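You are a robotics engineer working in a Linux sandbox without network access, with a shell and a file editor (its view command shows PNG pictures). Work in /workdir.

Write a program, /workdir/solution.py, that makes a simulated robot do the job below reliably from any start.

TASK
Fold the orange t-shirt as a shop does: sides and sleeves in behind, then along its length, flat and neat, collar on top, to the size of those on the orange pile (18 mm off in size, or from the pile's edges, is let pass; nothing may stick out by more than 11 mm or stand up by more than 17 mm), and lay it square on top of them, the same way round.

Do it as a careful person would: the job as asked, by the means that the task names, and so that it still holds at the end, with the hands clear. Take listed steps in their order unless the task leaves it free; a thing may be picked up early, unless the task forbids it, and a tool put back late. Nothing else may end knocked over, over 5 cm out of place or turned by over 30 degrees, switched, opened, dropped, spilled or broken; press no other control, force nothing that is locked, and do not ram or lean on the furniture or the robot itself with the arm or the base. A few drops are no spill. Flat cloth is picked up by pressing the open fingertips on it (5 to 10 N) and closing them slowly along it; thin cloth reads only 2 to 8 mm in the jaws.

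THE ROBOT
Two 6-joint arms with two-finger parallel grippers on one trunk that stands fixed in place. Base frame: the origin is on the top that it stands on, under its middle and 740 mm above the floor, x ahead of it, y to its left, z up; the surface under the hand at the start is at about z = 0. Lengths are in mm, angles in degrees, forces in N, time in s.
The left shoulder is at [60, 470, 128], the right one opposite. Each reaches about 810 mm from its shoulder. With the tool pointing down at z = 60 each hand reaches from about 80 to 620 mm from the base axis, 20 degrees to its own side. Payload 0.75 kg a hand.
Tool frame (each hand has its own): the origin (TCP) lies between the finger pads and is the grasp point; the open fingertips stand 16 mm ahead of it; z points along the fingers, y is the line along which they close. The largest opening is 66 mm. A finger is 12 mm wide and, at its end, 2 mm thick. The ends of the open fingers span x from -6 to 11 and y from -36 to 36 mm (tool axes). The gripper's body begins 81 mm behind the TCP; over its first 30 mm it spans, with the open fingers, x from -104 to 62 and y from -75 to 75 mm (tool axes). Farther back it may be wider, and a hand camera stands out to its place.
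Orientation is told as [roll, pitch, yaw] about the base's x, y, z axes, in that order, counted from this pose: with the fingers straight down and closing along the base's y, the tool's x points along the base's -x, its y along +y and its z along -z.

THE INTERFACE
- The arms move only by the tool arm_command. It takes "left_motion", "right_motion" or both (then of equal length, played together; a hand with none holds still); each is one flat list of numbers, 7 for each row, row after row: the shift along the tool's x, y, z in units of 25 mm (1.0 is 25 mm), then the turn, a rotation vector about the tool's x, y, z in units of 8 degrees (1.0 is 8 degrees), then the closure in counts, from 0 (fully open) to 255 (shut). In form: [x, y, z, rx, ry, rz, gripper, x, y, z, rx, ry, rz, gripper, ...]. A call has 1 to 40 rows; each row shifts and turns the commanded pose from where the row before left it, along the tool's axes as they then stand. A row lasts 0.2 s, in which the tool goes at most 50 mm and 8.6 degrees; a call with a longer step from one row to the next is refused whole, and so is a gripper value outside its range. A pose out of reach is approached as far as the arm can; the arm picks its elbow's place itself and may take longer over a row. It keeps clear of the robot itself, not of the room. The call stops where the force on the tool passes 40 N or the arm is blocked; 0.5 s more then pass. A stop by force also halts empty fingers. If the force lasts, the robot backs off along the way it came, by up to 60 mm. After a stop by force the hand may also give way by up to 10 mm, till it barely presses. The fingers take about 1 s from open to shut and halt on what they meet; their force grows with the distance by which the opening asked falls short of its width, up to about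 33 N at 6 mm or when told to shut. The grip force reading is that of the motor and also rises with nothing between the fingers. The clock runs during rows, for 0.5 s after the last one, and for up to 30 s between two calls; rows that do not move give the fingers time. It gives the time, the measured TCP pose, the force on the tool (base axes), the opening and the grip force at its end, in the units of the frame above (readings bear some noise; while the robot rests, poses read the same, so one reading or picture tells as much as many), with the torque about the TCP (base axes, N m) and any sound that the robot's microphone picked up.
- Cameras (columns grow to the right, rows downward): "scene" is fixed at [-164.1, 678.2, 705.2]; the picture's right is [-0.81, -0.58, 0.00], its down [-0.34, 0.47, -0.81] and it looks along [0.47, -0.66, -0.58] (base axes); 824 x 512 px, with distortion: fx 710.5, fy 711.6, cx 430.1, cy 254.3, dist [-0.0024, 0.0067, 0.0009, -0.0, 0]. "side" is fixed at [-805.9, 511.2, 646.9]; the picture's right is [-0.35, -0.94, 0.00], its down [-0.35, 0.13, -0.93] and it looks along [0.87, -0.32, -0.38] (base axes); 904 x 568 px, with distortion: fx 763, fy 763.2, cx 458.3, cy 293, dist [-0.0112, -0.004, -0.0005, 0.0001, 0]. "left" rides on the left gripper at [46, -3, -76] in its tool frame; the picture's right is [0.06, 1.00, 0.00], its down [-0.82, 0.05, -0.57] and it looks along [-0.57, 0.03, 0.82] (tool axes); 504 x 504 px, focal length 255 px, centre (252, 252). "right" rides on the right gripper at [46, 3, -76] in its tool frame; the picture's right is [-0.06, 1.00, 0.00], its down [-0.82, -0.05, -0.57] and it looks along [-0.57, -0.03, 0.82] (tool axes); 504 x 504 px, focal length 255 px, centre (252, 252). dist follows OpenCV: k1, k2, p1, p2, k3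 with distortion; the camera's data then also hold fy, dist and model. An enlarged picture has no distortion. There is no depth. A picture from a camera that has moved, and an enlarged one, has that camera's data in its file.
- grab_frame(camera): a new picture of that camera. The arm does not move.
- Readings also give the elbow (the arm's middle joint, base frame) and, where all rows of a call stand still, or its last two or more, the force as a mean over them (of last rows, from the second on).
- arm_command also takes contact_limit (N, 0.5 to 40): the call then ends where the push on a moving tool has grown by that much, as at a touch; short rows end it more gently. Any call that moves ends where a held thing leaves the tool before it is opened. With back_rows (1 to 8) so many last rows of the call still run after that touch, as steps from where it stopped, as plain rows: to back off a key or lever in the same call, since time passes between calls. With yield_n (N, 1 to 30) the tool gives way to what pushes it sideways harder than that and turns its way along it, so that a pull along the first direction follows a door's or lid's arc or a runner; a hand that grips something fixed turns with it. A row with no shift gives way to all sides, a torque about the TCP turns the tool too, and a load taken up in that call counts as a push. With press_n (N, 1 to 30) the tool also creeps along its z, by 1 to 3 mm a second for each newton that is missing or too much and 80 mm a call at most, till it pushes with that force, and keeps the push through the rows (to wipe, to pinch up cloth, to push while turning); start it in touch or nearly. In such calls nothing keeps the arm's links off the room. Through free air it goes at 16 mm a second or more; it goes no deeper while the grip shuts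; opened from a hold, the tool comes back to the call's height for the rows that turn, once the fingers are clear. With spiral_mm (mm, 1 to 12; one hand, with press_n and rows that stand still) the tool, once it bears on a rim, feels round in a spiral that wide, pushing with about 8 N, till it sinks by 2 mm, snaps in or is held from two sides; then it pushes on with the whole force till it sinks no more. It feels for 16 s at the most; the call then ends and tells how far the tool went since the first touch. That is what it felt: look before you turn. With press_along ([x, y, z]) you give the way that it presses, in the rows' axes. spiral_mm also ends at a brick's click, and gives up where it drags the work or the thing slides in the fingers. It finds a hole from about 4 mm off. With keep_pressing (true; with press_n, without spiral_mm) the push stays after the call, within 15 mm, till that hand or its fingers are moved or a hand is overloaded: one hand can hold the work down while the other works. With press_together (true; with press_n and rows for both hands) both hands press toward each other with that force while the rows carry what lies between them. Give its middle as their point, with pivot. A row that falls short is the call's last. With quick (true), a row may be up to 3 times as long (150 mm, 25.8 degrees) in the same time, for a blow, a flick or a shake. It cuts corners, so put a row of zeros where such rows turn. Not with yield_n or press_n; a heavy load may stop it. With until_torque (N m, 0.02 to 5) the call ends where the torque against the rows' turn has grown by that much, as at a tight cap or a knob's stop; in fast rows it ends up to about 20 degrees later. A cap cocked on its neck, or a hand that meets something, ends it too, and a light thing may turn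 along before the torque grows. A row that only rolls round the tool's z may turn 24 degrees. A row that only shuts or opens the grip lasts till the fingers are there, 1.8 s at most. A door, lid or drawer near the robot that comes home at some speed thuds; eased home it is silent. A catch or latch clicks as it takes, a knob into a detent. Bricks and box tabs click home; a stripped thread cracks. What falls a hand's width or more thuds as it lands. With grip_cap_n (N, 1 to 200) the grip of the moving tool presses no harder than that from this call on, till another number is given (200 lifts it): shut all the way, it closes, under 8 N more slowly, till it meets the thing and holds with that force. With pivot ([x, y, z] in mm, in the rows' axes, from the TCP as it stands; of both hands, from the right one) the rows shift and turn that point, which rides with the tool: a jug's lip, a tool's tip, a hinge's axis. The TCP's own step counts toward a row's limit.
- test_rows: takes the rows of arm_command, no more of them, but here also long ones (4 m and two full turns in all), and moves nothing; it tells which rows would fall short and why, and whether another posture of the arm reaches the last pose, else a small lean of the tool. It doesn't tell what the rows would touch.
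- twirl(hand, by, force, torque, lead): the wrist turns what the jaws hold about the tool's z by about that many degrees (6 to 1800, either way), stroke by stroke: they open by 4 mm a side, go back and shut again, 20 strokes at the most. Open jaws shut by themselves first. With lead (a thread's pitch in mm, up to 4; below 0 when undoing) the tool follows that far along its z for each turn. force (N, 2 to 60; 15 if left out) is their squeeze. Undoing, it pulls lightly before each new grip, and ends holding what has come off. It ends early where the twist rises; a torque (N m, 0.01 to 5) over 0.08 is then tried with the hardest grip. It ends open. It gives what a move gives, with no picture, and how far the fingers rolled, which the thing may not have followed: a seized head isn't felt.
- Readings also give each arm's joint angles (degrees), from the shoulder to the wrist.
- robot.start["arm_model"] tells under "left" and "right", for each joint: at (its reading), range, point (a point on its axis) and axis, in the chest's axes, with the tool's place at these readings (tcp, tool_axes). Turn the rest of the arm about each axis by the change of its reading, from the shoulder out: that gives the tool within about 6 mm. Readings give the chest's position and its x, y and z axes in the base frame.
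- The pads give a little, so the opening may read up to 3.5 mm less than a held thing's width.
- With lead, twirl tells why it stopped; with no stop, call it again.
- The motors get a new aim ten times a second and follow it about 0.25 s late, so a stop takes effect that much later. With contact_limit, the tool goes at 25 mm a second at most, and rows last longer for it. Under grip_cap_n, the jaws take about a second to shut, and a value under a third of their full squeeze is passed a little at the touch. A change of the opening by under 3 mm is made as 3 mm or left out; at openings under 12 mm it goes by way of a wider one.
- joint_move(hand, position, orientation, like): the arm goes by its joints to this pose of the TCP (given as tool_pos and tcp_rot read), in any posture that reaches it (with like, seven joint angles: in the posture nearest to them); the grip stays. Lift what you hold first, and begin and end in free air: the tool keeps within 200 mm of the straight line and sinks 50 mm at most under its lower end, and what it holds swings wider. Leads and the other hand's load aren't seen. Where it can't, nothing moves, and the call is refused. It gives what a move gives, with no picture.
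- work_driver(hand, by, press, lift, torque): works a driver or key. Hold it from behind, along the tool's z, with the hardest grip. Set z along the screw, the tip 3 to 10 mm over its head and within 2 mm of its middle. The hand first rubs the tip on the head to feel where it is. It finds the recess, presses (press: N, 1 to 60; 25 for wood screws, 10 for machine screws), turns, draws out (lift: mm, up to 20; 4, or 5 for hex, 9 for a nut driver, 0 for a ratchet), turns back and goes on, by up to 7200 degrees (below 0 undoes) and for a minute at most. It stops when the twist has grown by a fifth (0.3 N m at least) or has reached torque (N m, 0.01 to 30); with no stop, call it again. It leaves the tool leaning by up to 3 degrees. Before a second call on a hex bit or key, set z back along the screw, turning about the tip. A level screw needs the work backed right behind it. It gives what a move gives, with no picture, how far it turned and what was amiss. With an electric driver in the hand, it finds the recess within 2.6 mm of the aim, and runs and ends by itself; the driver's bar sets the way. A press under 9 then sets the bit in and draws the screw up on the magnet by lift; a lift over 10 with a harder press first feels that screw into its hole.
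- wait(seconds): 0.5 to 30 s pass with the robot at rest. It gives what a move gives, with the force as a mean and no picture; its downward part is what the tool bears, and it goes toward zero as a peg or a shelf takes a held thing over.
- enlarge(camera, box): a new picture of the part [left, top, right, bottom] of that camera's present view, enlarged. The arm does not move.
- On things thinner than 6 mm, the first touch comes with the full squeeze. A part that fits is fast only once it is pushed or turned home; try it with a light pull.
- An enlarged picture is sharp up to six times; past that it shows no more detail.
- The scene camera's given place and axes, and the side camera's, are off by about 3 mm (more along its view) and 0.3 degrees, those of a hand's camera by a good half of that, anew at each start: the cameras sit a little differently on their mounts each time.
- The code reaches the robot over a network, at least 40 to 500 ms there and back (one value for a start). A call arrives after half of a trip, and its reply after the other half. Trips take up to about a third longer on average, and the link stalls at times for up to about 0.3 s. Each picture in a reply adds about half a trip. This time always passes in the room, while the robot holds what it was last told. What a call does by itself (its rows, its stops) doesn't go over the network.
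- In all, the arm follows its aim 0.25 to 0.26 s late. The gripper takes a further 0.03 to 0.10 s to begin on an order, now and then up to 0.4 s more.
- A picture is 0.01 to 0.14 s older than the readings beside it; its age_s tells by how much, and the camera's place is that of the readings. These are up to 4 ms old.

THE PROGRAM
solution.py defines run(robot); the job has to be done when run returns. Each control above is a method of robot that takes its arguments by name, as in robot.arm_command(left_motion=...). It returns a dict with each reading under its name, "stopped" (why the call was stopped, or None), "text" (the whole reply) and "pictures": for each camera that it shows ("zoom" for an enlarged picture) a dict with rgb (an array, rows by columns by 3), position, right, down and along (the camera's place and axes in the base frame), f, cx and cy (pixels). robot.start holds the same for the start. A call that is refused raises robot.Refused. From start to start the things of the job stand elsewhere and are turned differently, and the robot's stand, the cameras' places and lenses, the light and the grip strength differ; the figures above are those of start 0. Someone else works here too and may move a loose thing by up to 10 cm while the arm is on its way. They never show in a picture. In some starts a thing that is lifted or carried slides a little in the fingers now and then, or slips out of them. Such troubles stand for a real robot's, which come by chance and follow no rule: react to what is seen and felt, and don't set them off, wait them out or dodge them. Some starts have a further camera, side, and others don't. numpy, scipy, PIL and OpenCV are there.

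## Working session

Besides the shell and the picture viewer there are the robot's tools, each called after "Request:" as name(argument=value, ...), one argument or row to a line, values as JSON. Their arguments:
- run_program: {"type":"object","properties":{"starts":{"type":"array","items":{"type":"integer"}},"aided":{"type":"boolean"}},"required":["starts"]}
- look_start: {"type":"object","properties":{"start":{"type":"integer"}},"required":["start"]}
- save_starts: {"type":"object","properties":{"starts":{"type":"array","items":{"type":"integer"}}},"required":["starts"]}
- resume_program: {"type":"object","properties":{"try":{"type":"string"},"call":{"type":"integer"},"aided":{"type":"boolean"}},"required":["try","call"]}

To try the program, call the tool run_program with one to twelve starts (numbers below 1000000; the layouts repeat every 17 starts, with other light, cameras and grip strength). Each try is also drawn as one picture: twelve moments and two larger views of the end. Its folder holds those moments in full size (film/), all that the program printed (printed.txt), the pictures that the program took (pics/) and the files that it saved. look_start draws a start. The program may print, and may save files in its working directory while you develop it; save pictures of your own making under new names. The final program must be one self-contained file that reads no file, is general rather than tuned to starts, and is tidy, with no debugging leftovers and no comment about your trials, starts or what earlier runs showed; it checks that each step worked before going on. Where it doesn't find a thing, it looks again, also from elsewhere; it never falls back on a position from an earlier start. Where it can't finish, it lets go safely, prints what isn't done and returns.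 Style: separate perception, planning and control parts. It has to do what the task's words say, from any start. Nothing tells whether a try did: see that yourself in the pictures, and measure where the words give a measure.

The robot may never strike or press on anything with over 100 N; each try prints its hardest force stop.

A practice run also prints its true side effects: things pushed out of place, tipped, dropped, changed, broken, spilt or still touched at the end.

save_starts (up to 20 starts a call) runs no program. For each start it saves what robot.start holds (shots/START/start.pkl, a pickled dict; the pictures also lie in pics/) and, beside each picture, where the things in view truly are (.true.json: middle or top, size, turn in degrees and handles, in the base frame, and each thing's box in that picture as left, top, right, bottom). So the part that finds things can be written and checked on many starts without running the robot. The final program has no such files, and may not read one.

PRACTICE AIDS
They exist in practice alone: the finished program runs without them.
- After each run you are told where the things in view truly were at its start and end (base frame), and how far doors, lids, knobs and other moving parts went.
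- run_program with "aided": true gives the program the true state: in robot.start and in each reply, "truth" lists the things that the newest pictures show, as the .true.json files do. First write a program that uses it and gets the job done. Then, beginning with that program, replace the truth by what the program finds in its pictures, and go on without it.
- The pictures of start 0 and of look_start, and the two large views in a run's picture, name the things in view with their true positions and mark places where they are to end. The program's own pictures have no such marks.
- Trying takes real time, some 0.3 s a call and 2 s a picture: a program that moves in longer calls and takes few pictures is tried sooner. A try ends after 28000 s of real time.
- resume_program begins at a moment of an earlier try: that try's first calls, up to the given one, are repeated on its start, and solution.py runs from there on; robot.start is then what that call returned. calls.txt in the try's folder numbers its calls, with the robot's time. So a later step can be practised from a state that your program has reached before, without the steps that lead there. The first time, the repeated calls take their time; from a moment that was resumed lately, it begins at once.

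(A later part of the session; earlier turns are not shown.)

View /tmp/a.png

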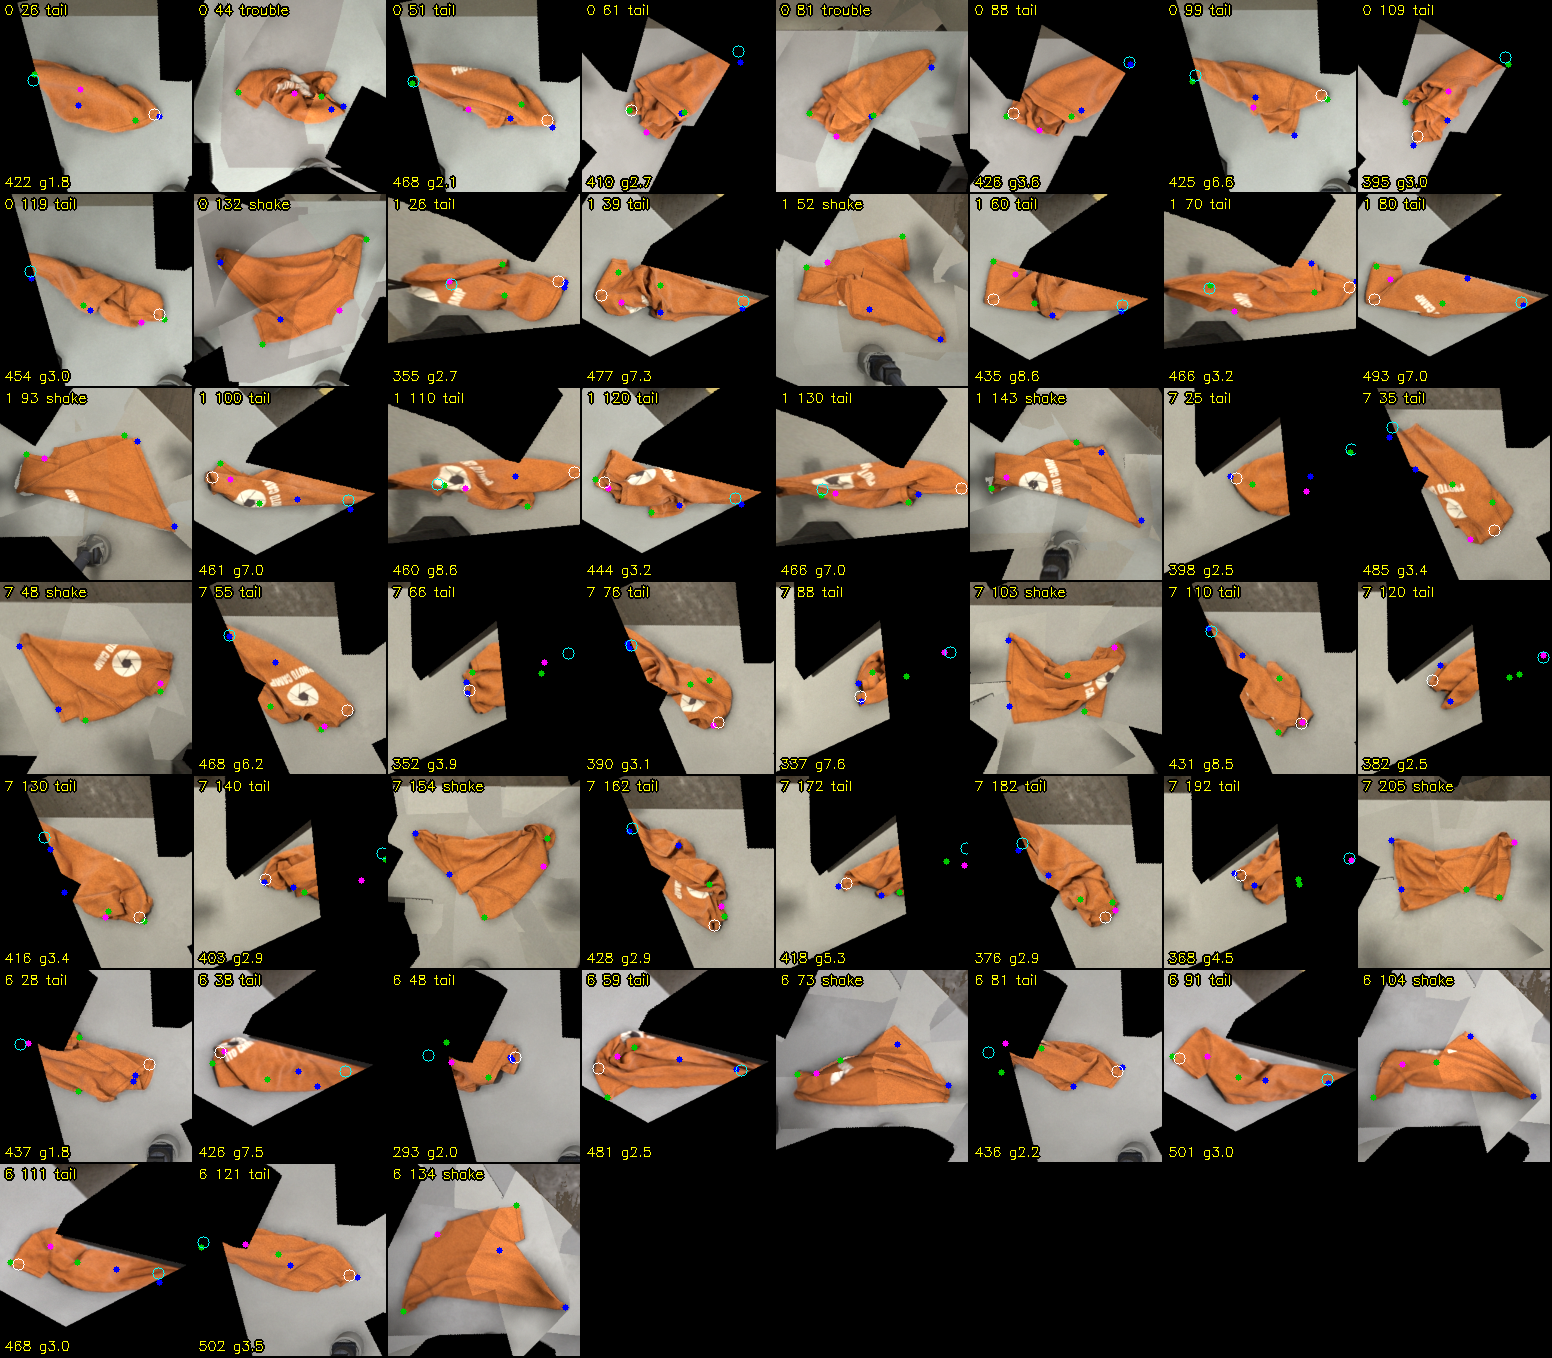

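```bash
cd /workdir; wc -l src/*.py; ls dev dev/sim; ls runs | tail -30; cat src/80_job.py
```

```text
    26 src/00_head.py
   195 src/10_geometry.py
   210 src/20_camera.py
    85 src/30_map.py
   167 src/35_pile.py
   222 src/40_shirt.py
    77 src/45_folded.py
   278 src/50_armplan.py
   161 src/52_routes.py
   273 src/55_site.py
   126 src/57_moves.py
   134 src/70_rig.py
   144 src/75_skills.py
   326 src/80_job.py
  2424 total
dev:
ba.py
base.py
build.sh
common.py
dry5.py
dry6.py
e1.py
e2.py
e3.py
e4.py
e5.py
e6.py
e7.py
ed.py
env.py
fake.py
fit1.py
kin.py
lib0.py
mock.py
old
ortho.py
packets.py
pinches.py
rec.py
recog.py
s5.py
seq.py
sheet.py
sim
state.py
states.py
surv.py
t_common.py
tails.py
tb.sh
tops.py
tr.py
tv.py
variants.py
worlds.pkl
zoom.py

dev/sim:
cloth.py
jit.py
job.py
kernels.py
lab.py
replay.py
robot.py
stack.py
t1.py
t2.py
t3.py
t4.py
013_start43
013_start6
014_start0
014_start1
014_start12
014_start13
014_start14
014_start15
014_start3
014_start4
014_start5
014_start6
014_start8
014_start9
015_start5
016_start5
017_start5
018_start5
019_start0
019_start1
019_start10
019_start11
019_start14
019_start15
019_start2
019_start3
019_start4
019_start6
019_start7
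019_start9


# =============================================================================
# The job
# =============================================================================

WHOLE_TABLE = at_height(np.mgrid[-20:800:80, -600:601:80].reshape(2, -1).T, 0.0)
MOST_TROUBLES = 14


class Job:
    """The steps of the job, each checked before the next."""

    def __init__(self, robot):
        self.rig = Rig(robot)
        self.hands = Handler(self.rig)
        self.reach = Reach()
        self.random = np.random.default_rng(1)
        self.site = self.top = None
        self.pile = self.mark = None         # where the pile is now, and the print that shows on top of it
        self.found = None                    # the same when the pile was first seen
        self.home = None                     # where the pile is to end
        self.missed = []                     # places where a pinch caught nothing
        self.troubles = 0

    def may_go_on(self, time_needed=0.0):
        return self.rig.reading["time_s"] + time_needed < V['time'] and self.troubles < MOST_TROUBLES

    # ----- looking -----

    def survey(self):
        """Calibrate, and find the table, the pile and the shirt."""
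        rig, used, views = self.rig, {hand: [] for hand in HANDS}, []
        fixed = [View(name, picture, rig.calibration) for name, picture in rig.robot.start["pictures"].items() if name not in HANDS]
        for _ in range(3):
            views += self.hands.look_at(WHOLE_TABLE, 3, used=used)
            cloth = cloth_in_view(views)[0]
            if len(cloth) < 100:
                continue
            close = self.hands.look_at(spots_around(cloth, 25.0, 30.0, 35.0), 3, used=used)
            views += close
            agreement = calibrate(rig.calibration, views[-14:] + fixed)
            trace("calib", 100 * agreement); rig.robot.extra['cal'] = rig.calibration.values
            self.found = find_pile(views[-12:]) if agreement > 0.5 else None
            if self.found:
                self.pile, self.mark = self.found
                self.site = Site(find_table(views), self.pile, self.reach)
                self.top = TopView(close, pile=self.pile)
                trace("pile", self.pile.centre, bearing(self.pile.ahead), self.pile.local(self.mark.centre), self.mark.height); rig.robot.extra['pile'] = vars(self.pile)
                return
        raise Trouble("the shirt and the pile were not found")

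    def print_on_pile(self, views):
        """The print that was last seen on top of the pile, as these views show it; None if they don't."""
        mark = find_print(views, self.mark.centre, self.mark.height)
        alike = mark and abs(mark.height - self.mark.height) < 14.0 and abs(mark.offset_from(self.mark)[1]) < 35.0
        return mark if alike else None

    def move_pile(self, pile):
        self.pile, self.mark = pile, self.mark.moved_like(self.pile, pile)

    def locate_pile(self, expected):
        """Look for the pile where it is expected; returns whether it was seen."""
        self.move_pile(expected)
        used, views = {hand: [] for hand in HANDS}, []
        for margin in (150.0, 200.0, 260.0):
            views += self.hands.look_at(spots_around([self.mark.centre], margin, self.mark.height), 2, used=used)
            mark = self.print_on_pile(views)
            if mark:
                self.move_pile(self.pile.moved_like(self.mark, mark))
                trace("pileat", self.pile.centre, bearing(self.pile.ahead), mark.height, len(views)); truth()
                return True
        trace("pile unseen")
        return False

    def inspect(self, places, tag, z=3.0):
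        """Look at the shirt, which should be at these places, till all its outline is seen."""
        used = {hand: [] for hand in HANDS}
        views = self.hands.look_at(spots_around(places, 70.0, 0.0, 55.0), 2, used=used)
        mark = self.print_on_pile(views)
        if mark and mark.offset_from(self.mark)[0] > 20.0:
            self.locate_pile(self.pile.moved_like(self.mark, mark))
            self.site = Site(self.site.table, self.pile, self.reach)
        for _ in range(3):
            self.top = TopView(views, z=z, pile=self.pile)
            unseen = self.top.unseen_rim() if self.top.shows_cloth() else WHOLE_TABLE
            if len(unseen) < 40:
                break
            views += self.hands.look_at(spots_around(unseen, 130.0), 1, used=used)
        trace("inspect", tag, len(views)); truth(); DEV_zoom(self, tag)

    def recover(self, trouble, places):
        """Put down what is held after a step has failed, and look at the shirt anew."""
        trace("trouble", trouble)
        self.troubles += 1
        lifted = any(self.rig.tip(hand)[2] > 70.0 for hand in self.hands.holding)
        self.missed += [self.rig.tip(hand) for hand in self.hands.empty()]
        self.hands.put_down()
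        self.inspect(spots_around([MIDDLE], 250.0) if lifted or not len(places) else places, "trouble")

    def doubt(self, points):
        """A cost for pinching again where a pinch has caught nothing."""
        return 12.0 * sum(norm(points - place).min() < 35.0 for place in self.missed)

    # ----- spreading -----

    def pinch_alone(self, hand, pinch, top=None):
        options = pinch.options(hand, self.pile)
        if not options:
            raise Trouble("the cloth is out of reach")
        _, tilt, spin = (part[0] for part in options[0])
        point = pinch.point if top is None else fingers_fit(top, pinch.point[:2], spin + 90.0, Touch.opening, 24.0)
        axes = leaned(tilt, spin)
        self.hands.pinch({hand: (point - TIP * axes[:, 2], axes)})

    def pinch_a_corner(self):
        """Pinch a corner of the cloth that stands well out, or else its part on the pile; returns the hand that has it."""
        options = [(-300.0, Pinch(at_height(corner, PILE_HEIGHT + 3.0), 0.0, 90.0), None)
                   for corner in [*self.pile.corners(-45.0), self.pile.centre]]
        if self.top.shows_cloth():
            options += [(score - 15 * self.site.crowding(pinch.point[None], 45.0, 25.0), pinch, self.top)
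                        for score, pinch in corner_pinches(self.top)]
        _, hand, pinch, top = max(
            ((score - 10 * self.doubt(pinch.point[None]) - 6 * pinch.cost(hand, self.pile) - self.random.uniform(0, 25), hand, pinch, top)
             for score, pinch, top in options for hand in HANDS), key=lambda option: option[0])
        self.pinch_alone(hand, pinch, top)
        return hand

    def draw_out(self, hand):
        """Let the cloth hang from one hand, draw it out on the table and pinch its far end with the other."""
        line, other = self.site.for_drawing_out(hand), OTHER[hand]
        self.hands.carry(plan_drawing_out(hand, *self.hands.start_of(hand), line, self.pile), 48.0)
        used = {other: []}
        for margin in (90.0, 200.0):
            views = self.hands.look_at(spots_around(line.point(np.arange(0, 200, 40.0), 0.0), margin), hands=[other], used=used)
            top = TopView(views, pile=self.pile)
            trace("tail", len(views)); truth()
            if top.shows_cloth(2000.0):
                self.pinch_alone(other, tail_pinch(top, self.rig.tip(hand)), top)
                return norm(self.rig.tip("left") - self.rig.tip("right"))
        raise Trouble("the cloth's end isn't seen")

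    def shake_out(self):
        """Find two far corners of the cloth by letting it hang, and lay it out by them."""
        hand = self.pinch_a_corner()
        span = self.draw_out(hand)
        for wanted in (505.0, 472.0, 472.0):
            trace("span", span)
            if span > wanted:
                break
            self.hands.let_go([hand])
            self.rig.travel({hand: parked(hand)})
            hand = OTHER[hand]
            span = self.draw_out(hand)
        frame = self.site.for_shaking_out(span)
        trace("shake", span, frame.centre, bearing(frame.ahead))
        self.hands.carry(plan_shaking_out({hand: self.hands.start_of(hand) for hand in HANDS}, span, frame, self.site), 45.0)
        self.hands.let_go(HANDS)
        self.inspect(np.vstack([frame.point(-depth, np.linspace(-1, 1, 9) * (span / 2 - 0.4 * depth)) for depth in (0, 100, 200, 300)]), "shake")

    def lay_out(self, grasps, tried):
        """Lay the shirt out by the best of these grasps that hasn't been tried too often; returns whether one was feasible."""
        options = []
        for grasp, hand in itertools.product(grasps, HANDS):
            goal, cost = self.site.placements.best(self.site.laying_cost(grasp.hold, hand))
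            cost += self.site.grasp_cost(grasp, hand) + self.doubt(grasp.points) + 45.0 * (grasp.hold is BY_SLEEVES) + 2.0 * (not grasp.face_up)
            if sum(done.hold is grasp.hold for done in tried) < (3 if grasp.hold is BY_HEM else 2):
                options.append((cost, grasp, hand, goal))
        trace("options", [(round(min(o[0], 999)), o[1].hold is BY_HEM, o[2][0]) for o in options])
        for cost, grasp, hand, goal in sorted(options, key=lambda option: option[0])[:4]:
            paths = plan_lay_in_frame(grasp, hand, goal, self.pile) if cost < 120.0 else None
            if paths:
                kind = 'hem' if grasp.hold is BY_HEM else 'sleeve'
                trace("lay", kind, hand, grasp.points, goal.centre, bearing(goal.ahead))
                tried.append(grasp)
                self.hands.lay(paths, grasp.hold, goal)
                self.inspect(goal.point(*np.vstack([PATTERN.points[::10], 0.5 * PATTERN.points[::20]]).T), kind)
                return True
        return False

    # ----- folding -----

    def fold_first_side(self, flat):
        """Fold one side of the flat shirt in behind; returns the strip to expect and that side, or None if the arms can't."""
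        site, options = self.site, []
        for grasp, hand in itertools.product([side_grasp(self.top, flat, side) for side in (1, -1)], HANDS):
            cost = site.grasp_cost(grasp, hand) + self.doubt(grasp.points)
            goal, laying = site.placements.best(site.laying_cost(grasp.hold, hand))
            options.append((cost + laying + RELAYING, grasp, hand, goal))
            options.append((cost + site.tucking_cost(grasp.hold, hand)[site.placements.nearest(flat)], grasp, hand, flat))
        trace("first options", [(round(min(o[0], 999)), int(o[1].hold.way[1]), o[2][0], o[3] is flat) for o in options])
        for cost, grasp, hand, goal in sorted(options, key=lambda option: option[0])[:3]:
            paths = (plan_tuck if goal is flat else plan_lay_in_frame)(grasp, hand, goal, self.pile) if cost < 80.0 else None
            if paths:
                trace("first", goal is flat, hand, grasp.hold.way[1], grasp.points, goal.centre, bearing(goal.ahead))
                self.hands.lay(paths, grasp.hold, goal)
                self.inspect(goal.point(*PATTERN.points[::10].T), "first", 6.0)
                return goal, int(grasp.hold.way[1])
        return None

    def fold_second_side(self, expected, done):
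        """Fold the other side in behind, to suit the first; returns the strip, or None if a fold is amiss."""
        for _ in range(3):
            strip = measure_half_folded(self.top, expected, done)
            if strip is None:
                return None
            grasp = side_grasp(self.top, strip, -done)
            hands = sorted(HANDS, key=lambda hand: self.site.grasp_cost(grasp, hand))
            paths = plan_tuck(grasp, hands[0], strip, self.pile) or plan_tuck(grasp, hands[1], strip, self.pile)
            if paths is None:
                return None
            try:
                trace("second", hands[0], grasp.points, strip.centre, bearing(strip.ahead))
                self.hands.lay(paths, grasp.hold, strip)
            except Trouble as trouble:
                self.recover(trouble, strip.point(*PATTERN.points[::10].T))
                continue
            self.inspect(strip.covering(), "strip", 9.0)
            return measure_strip(self.top, strip)
        return None

    def make_strip(self):
        """Spread the shirt and fold both its sides in behind; returns the strip that is left."""
        tried = []
        while self.may_go_on():
            try:
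                seen = Sighting(self.top, bool(tried) and tried[-1].face_up) if self.top.shows_cloth() else None
                trace("seen", *(["collar" * bool(seen.collar), "hem" * bool(seen.hem), seen.hem and seen.hem.width, "up" * seen.face_up, "flat" * bool(seen.flat)] if seen else []))
                folded = seen and seen.flat and self.fold_first_side(seen.flat)
                if folded:
                    strip = self.fold_second_side(*folded)
                    if strip:
                        return strip
                elif not (seen and self.lay_out(spreading_grasps(seen), tried)):
                    tried = []
                    self.shake_out()
            except Trouble as trouble:
                self.recover(trouble, self.top.places())
        raise Trouble("the shirt could not be spread and folded")

    # ----- stacking -----

    def fetch_pile(self, strip):
        """Slide the pile to where both hands reach over it."""
        seen = self.locate_pile(self.pile)
        self.home = self.home or home_between(self.found[0], self.pile)
        if not seen:
            raise Trouble("the pile isn't seen")
        goal = Site(self.site.table, self.pile, self.reach).staging(replace(strip, length=strip.length + 20.0, width=strip.width + 30.0))
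        for _ in range(3):
            plan = plan_drag(self.pile, goal, PILE_HEIGHT - 1.0) if self.pile.offset_from(goal)[0] > 25.0 else None
            if plan is None:
                return
            self.hands.drag(*plan)
            if not self.locate_pile(goal):
                raise Trouble("the pile isn't seen")

    def return_pile(self):
        """Push the pile back to where it belongs; returns whether it is there."""
        for count in range(6):
            near_enough = self.pile.offset_from(self.home)[0] < min(14.0 + 5.0 * count, 30.0)
            plan = None if near_enough else plan_push(self.site, self.pile, self.home)
            if plan is None:
                break
            hand, path, shift = plan
            try:
                self.hands.push(hand, path)
            except Trouble:
                self.hands.put_down()
                shift = shift / 2
            self.locate_pile(replace(self.pile, centre=self.pile.centre + shift))
            DEV_look(self, 'back')
        trace("home", *self.pile.offset_from(self.home))
        return (np.abs(self.pile.offset_from(self.home)) < [35.0, 25.0]).all()

    def stack(self, strip):
        """Fold the strip along its length as it is laid on the pile."""
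        while strip and self.troubles < MOST_TROUBLES:
            grasp = waist_grasp(self.top, strip)
            paths = plan_stacking(grasp, self.site.on_left, strip, self.pile)
            if paths is None:
                raise Trouble("the hands can't carry the shirt to the pile")
            try:
                trace("stack", grasp.points, strip.centre, bearing(strip.ahead), self.pile.centre, bearing(self.pile.ahead))
                self.hands.lay(paths, BY_WAIST, self.pile)
                return
            except Trouble as trouble:
                self.recover(trouble, strip.covering())
                strip = measure_strip(self.top, strip)
        raise Trouble("the shirt came undone on its way to the pile")

    def look_at_packet(self):
        """Pictures of the folded shirt on the pile, and its print in them."""
        used, views = {hand: [] for hand in HANDS}, []
        for margin in (170.0, 220.0):
            views += self.hands.look_at(spots_around([self.pile.centre], margin, LOADED_HEIGHT), 3, used=used)
            mark = find_print(views, self.pile.centre, LOADED_HEIGHT)
            if mark:
                self.mark = mark
                break
        trace("packet", len(views), *([self.pile.local(mark.centre), mark.offset_from(self.pile)[1], mark.height] if mark else [])); truth()
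        trace("over", overhangs(views, self.pile)[0][:, ::2].astype(int).tolist()); DEV_look(self, 'stacked')
        return views, mark

    def tidy(self):
        """Pat in what stands out over the pile's sides."""
        views, mark = self.look_at_packet()
        patted = False
        for over, places, outward in list(zip(*overhangs(views, self.pile)))[1:]:
            plan = plan_pat(pat_place(over, places), outward, over.max()) if V['pat_min'] < over.max() < 35.0 else None
            if plan:
                self.hands.push(*plan, V['pat_open'])
                patted = True
        if patted:
            views, mark = self.look_at_packet()

    def run(self):
        self.survey()
        strip = self.make_strip()
        try:
            self.fetch_pile(strip)
            self.stack(strip)
            self.tidy()
        finally:
            self.return_pile()
        self.rig.travel({hand: parked(hand) for hand in HANDS})
```

```bash
cd /workdir; cat src/00_head.py src/10_geometry.py src/20_camera.py
```

```text
"""Spread a crumpled t-shirt, fold it as a shop does and lay it square on the pile.

Lengths are in mm and angles in degrees, in the robot's base frame; the table is z = 0.
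The parts are: geometry, perception, planning, control, and the job that ties them together.
"""
import itertools
import re
from contextlib import suppress
from dataclasses import dataclass, replace
from functools import cache

import cv2
import numpy as np
from scipy import ndimage
from scipy.spatial import cKDTree
from scipy.spatial.transform import Rotation

HANDS = ("left", "right")
SIDE = {"left": 1.0, "right": -1.0}
OTHER = {"left": "right", "right": "left"}
UP = np.array([0.0, 0.0, 1.0])


class Trouble(Exception):
    """A step could not be done."""


# =============================================================================
# Geometry
# =============================================================================

SHOULDER = {"left": np.array([60.0, 470.0, 128.0]), "right": np.array([60.0, -470.0, 128.0])}
UPPER_ARM, FOREARM, HAND_LENGTH, ARM_KINK = 305.9, 300.0, 200.0, 11.31
JOINT_LOW = np.array([-74.0, -98.0, 24.0, -165.0, 8.0, -168.0])
JOINT_HIGH = np.array([74.0, 66.0, 154.0, 165.0, 120.0, 168.0])
TIP = 16.0                                   # the fingertips stand this far ahead of the TCP
FULL_OPENING = 66.0
TOOL_DOWN = np.diag([-1.0, 1.0, -1.0])


def norm(v):
    return np.linalg.norm(v, axis=-1)


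def dot(a, b):
    return np.sum(a * b, -1)


def unit(v):
    v = np.asarray(v, float)
    return v / np.maximum(norm(v), 1e-9)[..., None]


def heading(degrees):
    angle = np.radians(degrees)
    return np.stack([np.cos(angle), np.sin(angle)], -1)


def bearing(v):
    v = np.asarray(v, float)
    return np.degrees(np.arctan2(v[..., 1], v[..., 0]))


def wrap(degrees):
    return (degrees + 180.0) % 360.0 - 180.0


def left_of(v):
    return np.stack([-v[..., 1], v[..., 0]], -1)


def at_height(xy, z):
    xy = np.asarray(xy, float)
    return np.concatenate([xy[..., :2], np.broadcast_to(z, xy.shape[:-1])[..., None]], -1)


def turn(axis, degrees):
    """Rotation matrices about the x (0), y (1) or z (2) axis."""
    angle = np.radians(np.asarray(degrees, float))
    i, j = (axis + 1) % 3, (axis + 2) % 3
    matrix = np.zeros(angle.shape + (3, 3))
    matrix[..., axis, axis] = 1.0
    matrix[..., i, i] = matrix[..., j, j] = np.cos(angle)
    matrix[..., j, i] = np.sin(angle)
    matrix[..., i, j] = -np.sin(angle)
    return matrix


def from_rotvec(degrees):
    return Rotation.from_rotvec(np.radians(degrees)).as_matrix()


def to_rotvec(matrix):
    return np.degrees(Rotation.from_matrix(matrix).as_rotvec())


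def tool_axes(pointing, closing):
    """Tool axes (as columns) with the fingers along `pointing`, closing along `closing`."""
    z = unit(pointing)
    y = unit(closing - z * np.sum(z * closing, -1, keepdims=True))
    z = np.broadcast_to(z, y.shape)
    return np.stack([np.cross(y, z), y, z], -1)


def arm_points(hand, joints):
    """Elbow, wrist, TCP and tool axes for these joint angles."""
    q = np.moveaxis(np.asarray(joints, float), -1, 0)
    base = turn(2, q[0])
    elbow = SHOULDER[hand] + UPPER_ARM * (base @ turn(1, q[1] + ARM_KINK))[..., 2]
    forearm = base @ turn(1, q[1] + q[2])
    wrist = elbow + FOREARM * forearm[..., 2]
    axes = forearm @ turn(2, q[3]) @ turn(1, q[4]) @ turn(2, q[5])
    return elbow, wrist, wrist + HAND_LENGTH * axes[..., 2], axes


def forward(hand, joints):
    return arm_points(hand, joints)[2:]


def inverse(hand, tcp, axes):
    """Joint angles for a tool pose, elbow up; out of reach the elbow comes out straight."""
    wrist = tcp - HAND_LENGTH * axes[..., 2] - SHOULDER[hand]
    reach = np.clip(norm(wrist), 20.0, UPPER_ARM + FOREARM)
    slope = np.degrees(np.arctan2(norm(wrist[..., :2]), wrist[..., 2]))

    def corner(near, far):
        cosine = (near ** 2 + reach ** 2 - far ** 2) / (2 * near * reach)
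        return np.degrees(np.arccos(np.clip(cosine, -1, 1)))

    upper, lower = slope - corner(UPPER_ARM, FOREARM), slope + corner(FOREARM, UPPER_ARM)
    swing = bearing(wrist)
    m = np.swapaxes(turn(2, swing) @ turn(1, lower), -1, -2) @ axes
    return np.stack([swing, upper - ARM_KINK, lower - upper + ARM_KINK,
                     np.degrees(np.arctan2(m[..., 1, 2], m[..., 0, 2])),
                     np.degrees(np.arccos(np.clip(m[..., 2, 2], -1, 1))),
                     np.degrees(np.arctan2(m[..., 2, 1], -m[..., 2, 0]))], -1)


def nearest_joints(hand, tcp, axes):
    """Joint angles that come as near to a tool pose as the arm can."""
    wrist = tcp - HAND_LENGTH * axes[..., 2] - SHOULDER[hand]
    excess = np.maximum(norm(wrist) - (UPPER_ARM + FOREARM - 5.0), 0.0)
    return np.clip(inverse(hand, tcp - unit(wrist) * excess[..., None], axes), JOINT_LOW - 0.5, JOINT_HIGH + 0.5)


def joint_slack(joints):
    """How far the tightest joint is from its end; negative where the pose can't be had."""
    return np.minimum(joints - JOINT_LOW, JOINT_HIGH - joints).min(-1)


def ease(share):
    share = np.clip(share, 0.0, 1.0)
    return share * share * (3 - 2 * share)


def depth_inside(polygon, points):
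    """Signed distance of points from the sides of a convex, anticlockwise polygon."""
    inward = left_of(unit(np.roll(polygon, -1, 0) - polygon))
    return (np.asarray(points)[..., :2] @ inward.T - np.sum(polygon * inward, -1)).min(-1)


def resample(line, count):
    """Evenly spaced points along a polyline."""
    line = np.asarray(line, float)
    run = np.r_[0.0, np.cumsum(norm(np.diff(line, axis=0)))]
    stops = np.linspace(0.0, run[-1], count)
    return np.column_stack([np.interp(stops, run, column) for column in line.T])


def spots_around(points, margin, z=0.0, step=45.0):
    """A raster of spots that covers these places and a margin round them."""
    points = np.asarray(points, float).reshape(-1, np.shape(points)[-1])[:, :2]
    low, high = points.min(0) - margin, points.max(0) + margin
    spots = np.mgrid[low[0]:high[0] + step:step, low[1]:high[1] + step:step].reshape(2, -1).T
    return at_height(spots[cKDTree(points).query(spots)[0] <= margin], z)


@dataclass
class Box:
    """A rectangle on the table; `ahead` is the unit vector along its length."""
    centre: np.ndarray
    ahead: np.ndarray
    length: float
    width: float

    def point(self, along, across):
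        along, across = np.asarray(along, float), np.asarray(across, float)
        return self.centre + along[..., None] * self.ahead + across[..., None] * left_of(self.ahead)

    def axes(self):
        return np.array([self.ahead, left_of(self.ahead)])

    def local(self, points):
        return (np.asarray(points)[..., :2] - self.centre) @ self.axes().T

    def corners(self, margin=0.0):
        return self.point(np.array([1, -1, -1, 1]) * (self.length / 2 + margin),
                          np.array([1, 1, -1, -1]) * (self.width / 2 + margin))

    def covering(self, step=50.0):
        """A raster of places on the rectangle."""
        along, across = (np.linspace(-size / 2, size / 2, int(size / step) + 2) for size in (self.length, self.width))
        return self.point(*np.meshgrid(along, across)).reshape(-1, 2)

    def gap(self, other):
        """The room between two rectangles, or between arrays of them; negative where they overlap."""
        gaps = []
        for axis in (self.ahead, left_of(self.ahead), other.ahead, left_of(other.ahead)):
            spans = (np.abs(dot(box.ahead, axis)) * box.length + np.abs(dot(left_of(box.ahead), axis)) * box.width
                     for box in (self, other))
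            gaps.append(np.abs(dot(other.centre - self.centre, axis)) - sum(spans) / 2)
        return np.max(gaps, 0)

    def offset_from(self, other):
        """The distance between two rectangles' middles, and the angle from the other to this one."""
        return norm(self.centre - other.centre), wrap(bearing(self.ahead) - bearing(other.ahead))

    def moved_like(self, before, after):
        """This rectangle after the move that took another one from `before` to `after`."""
        return replace(self, centre=after.point(*before.local(self.centre)), ahead=before.axes() @ self.ahead @ after.axes())


# =============================================================================
# Perception: cameras
# =============================================================================

class Grid:
    """A top-down raster of the table: rows run along -x and columns along -y."""

    def __init__(self, low, high, step):
        self.step = float(step)
        self.corner = np.array(high, float)
        self.shape = tuple(np.ceil((self.corner - low) / step).astype(int) + 1)

    def to_table(self, pixels):
        return self.corner - np.asarray(pixels, float)[..., ::-1] * self.step

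    def to_pixels(self, points):
        return ((self.corner - np.asarray(points)[..., :2]) / self.step)[..., ::-1]

    def points(self):
        rows, columns = np.indices(self.shape)
        return self.to_table(np.stack([columns, rows], -1))

    def fill(self, polygon):
        mask = np.zeros(self.shape, np.uint8)
        cv2.fillPoly(mask, [np.round(self.to_pixels(polygon) * 16).astype(np.int32)], 1, shift=4)
        return mask > 0

    def sample(self, image, points):
        column, row = np.moveaxis(self.to_pixels(points), -1, 0)
        return ndimage.map_coordinates(image.astype(np.float32), [row, column], order=1, mode="nearest")

    def disc(self, radius):
        size = 2 * int(round(radius / self.step)) + 1
        return cv2.getStructuringElement(cv2.MORPH_ELLIPSE, (size, size))

    def morph(self, mask, operation, radius):
        return cv2.morphologyEx(mask.astype(np.uint8), operation, self.disc(radius)) > 0


def is_orange(rgb):
    red, green, blue = np.moveaxis(cv2.GaussianBlur(rgb, (0, 0), 0.6).astype(np.float32), -1, 0)
    return (red > 1.42 * green) & (red > 2.0 * blue) & (red - blue > 24)


def is_dark(rgb):
    return (cv2.GaussianBlur(rgb, (0, 0), 0.8).max(-1) < 62) & ~is_orange(rgb)


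class Calibration:
    """Corrections for the arms' joint readings and for each camera's mount."""
    JOINT_SPREAD = np.array([1.0, 0.6, 0.6, 2.5, 2.0, 2.5])
    HAND_MOUNT_SPREAD = np.array([1.5, 1.5, 1.5, 0.15, 0.15, 0.15])
    FIXED_MOUNT_SPREAD = np.array([3.0, 3.0, 3.0, 0.3, 0.3, 0.3])

    def __init__(self, start):
        self.cameras = list(HANDS) + [name for name in start["pictures"] if name not in HANDS]
        self.spread = np.array([self.JOINT_SPREAD] * 2 + [self.HAND_MOUNT_SPREAD] * 2
                               + [self.FIXED_MOUNT_SPREAD] * (len(self.cameras) - 2))
        self.values = np.zeros_like(self.spread)
        self.mounts = {}
        for hand in HANDS:
            tcp, axes = read_pose(start, hand)
            position, camera = told_pose(start["pictures"][hand])
            self.mounts[hand] = axes.T @ (position - tcp), axes.T @ camera

    def joint_offsets(self, hand):
        return self.values[HANDS.index(hand)]

    def camera_on_tool(self, hand, tcp, axes):
        shift, mount = self.mounts[hand]
        return tcp + axes @ shift, axes @ mount

    def camera_pose(self, name, position, axes):
        """The true place and axes of a camera, from those that it tells."""
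        if name in HANDS:
            shift, mount = self.mounts[name]
            tool = axes @ mount.T
            joints = inverse(name, position - tool @ shift, tool)
            position, axes = self.camera_on_tool(name, *forward(name, joints + self.joint_offsets(name)))
        error = self.values[2 + self.cameras.index(name)]
        return position + axes @ error[:3], axes @ from_rotvec(error[3:])


def read_pose(reading, hand):
    rotation = Rotation.from_euler("xyz", reading[hand + "_tcp_rot"], degrees=True).as_matrix()
    return np.array(reading[hand + "_tool_pos"], float), rotation @ TOOL_DOWN


def told_pose(picture):
    axes = np.column_stack([picture["right"], picture["down"], picture["along"]])
    return np.array(picture["position"], float), Rotation.from_matrix(axes).as_matrix()


class View:
    """One picture, with the camera that took it."""

    def __init__(self, name, picture, calibration):
        self.name = name
        self.rgb = np.ascontiguousarray(picture["rgb"], np.uint8)
        self.focal = np.array([picture["f"], picture.get("fy", picture["f"])], float)
        self.middle = np.array([picture["cx"], picture["cy"]], float) - 0.5
        self.whole = self.rgb.shape[:2] == (504, 504) and self.focal[0] < 300
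        self.told = told_pose(picture)
        if "dist" in picture:
            matrix = np.array([[self.focal[0], 0, self.middle[0]], [0, self.focal[1], self.middle[1]], [0, 0, 1]])
            self.rgb = cv2.undistort(self.rgb, matrix, np.array(picture["dist"], float))
        self.recalibrate(calibration)

    def recalibrate(self, calibration):
        self.position, self.axes = calibration.camera_pose(self.name, *self.told)

    def project(self, points):
        local = (points - self.position) @ self.axes
        pixels = local[..., :2] / np.maximum(local[..., 2:], 1e-3) * self.focal + self.middle
        return np.clip(pixels, -1e4, 1e4)

    def shows(self, point):
        column, row = np.round(self.project(point)).astype(int)
        inside = 0 <= row < self.rgb.shape[0] and 0 <= column < self.rgb.shape[1]
        return inside and (self.name not in HANDS or HAND_WINDOW[row, column] > 0)

    def rays(self, pixels):
        flat = (np.asarray(pixels, float) - self.middle) / self.focal
        return unit(at_height(flat, 1.0) @ self.axes.T)

    def on_plane(self, pixels, z):
        rays = self.rays(pixels)
        return (self.position + rays * ((z - self.position[2]) / np.minimum(rays[..., 2:], -1e-3)))[..., :2]

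    def top_down(self, image, grid, z, outside=0):
        """An image of this view as it falls on the plane at height z."""
        pixels = self.project(at_height(grid.points(), z)).astype(np.float32)
        return cv2.remap(image, pixels, None, cv2.INTER_LINEAR, borderValue=outside)


def cloth_features(view, height=35.0):
    """SIFT features on the cloth in a top-down copy of the view: places, descriptors, camera rays."""
    spots = np.argwhere(is_orange(view.rgb))[::7, ::-1]
    places = view.on_plane(spots, height)
    places = places[norm(places - [250.0, 0.0]) < 750]
    if len(places) < 100:
        return None
    grid = Grid(places.min(0) - 30, places.max(0) + 30, 1.2)
    image = view.top_down(view.rgb, grid, height)
    mask = cv2.dilate(cv2.morphologyEx(is_orange(image).astype(np.uint8), cv2.MORPH_CLOSE,
                                       np.ones((51, 51), np.uint8)), grid.disc(3))
    mask[grid.morph(grid.morph(is_dark(image), cv2.MORPH_OPEN, 14), cv2.MORPH_DILATE, 12)] = 0
    grey = image[..., 0] // 2 + image[..., 1] // 2
    sift = cv2.SIFT_create(contrastThreshold=0.008, edgeThreshold=8)
    points = list({point.pt: point for point in sift.detect(grey, mask) if point.size >= 2.6}.values())
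    if len(points) < 10:
        return None
    for point in points:
        point.angle = 0.0
    points, descriptors = sift.compute(grey, points)
    places = grid.to_table([point.pt for point in points])
    descriptors = np.sqrt(descriptors / np.maximum(descriptors.sum(1, keepdims=True), 1e-6))
    return places, descriptors, unit(at_height(places, height) - view.position) @ view.axes


def match_features(first, second, most=40):
    """Index pairs of features that look alike and lie near each other."""
    likeness = first[1] @ second[1].T
    likeness[norm(first[0][:, None] - second[0]) > 110] = 0.0
    best = likeness.argmax(1)
    runner_up, winner = np.sqrt(np.maximum(2 - 2 * np.sort(likeness, 1)[:, -2:].T, 1e-9))
    good = (likeness.argmax(0)[best] == np.arange(len(best))) & (winner < 0.75 * runner_up) & (winner < 0.5)
    chosen = np.nonzero(good)[0]
    chosen = chosen[np.argsort((winner / runner_up)[chosen])[:most]]
    return (chosen, best[chosen]) if len(chosen) >= 6 else None


def calibrate(calibration, views):
    """Fit the corrections so that all views agree on the cloth; returns the share of matches that do."""
    features = [cloth_features(view) for view in views]
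    index, rays = [], []
    for i, j in itertools.combinations([k for k, found in enumerate(features) if found], 2):
        pair = match_features(features[i], features[j])
        if pair:
            index += [(i, j)] * len(pair[0])
            rays.append(np.stack([features[i][2][pair[0]], features[j][2][pair[1]]], 1))
    if len(index) < 60:
        return 0.0
    index, rays = np.array(index), np.concatenate(rays)

    def mismatch(values):
        calibration.values = values.reshape(-1, 6)
        poses = [calibration.camera_pose(view.name, *view.told) for view in views]
        origin, axes = (np.array(part)[index] for part in zip(*poses))
        ray = np.einsum("nkij,nkj->nki", axes, rays)
        slope = ray[..., :2] / ray[..., 2:]
        hit = origin[..., :2] + slope * (35.0 - origin[..., 2:])
        gap, parallax = hit[:, 0] - hit[:, 1], slope[:, 0] - slope[:, 1]
        rise = -np.sum(gap * parallax, 1) / (np.sum(parallax ** 2, 1) + 50.0 ** -2)
        return np.column_stack([gap + parallax * rise[:, None], rise / 50.0])

    values, spread = calibration.values.ravel().copy(), calibration.spread.ravel()
    for scale in (40, 25, 15, 8, 5, 3, 2, 2, 2):
        error = mismatch(values)
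        weight = np.repeat(0.35 / (1 + (norm(error) / scale) ** 2), 3)
        slopes = np.column_stack([(mismatch(values + step) - error).ravel() / 0.01
                                  for step in 0.01 * np.eye(len(values))]) * weight[:, None]
        values = values - np.linalg.solve(slopes.T @ slopes + np.diag(spread ** -2.0),
                                          slopes.T @ (error.ravel() * weight) + values / spread ** 2)
    agreement = np.mean(norm(mismatch(values)) < 3.0)
    for view in views:
        view.recalibrate(calibration)
    return agreement
```

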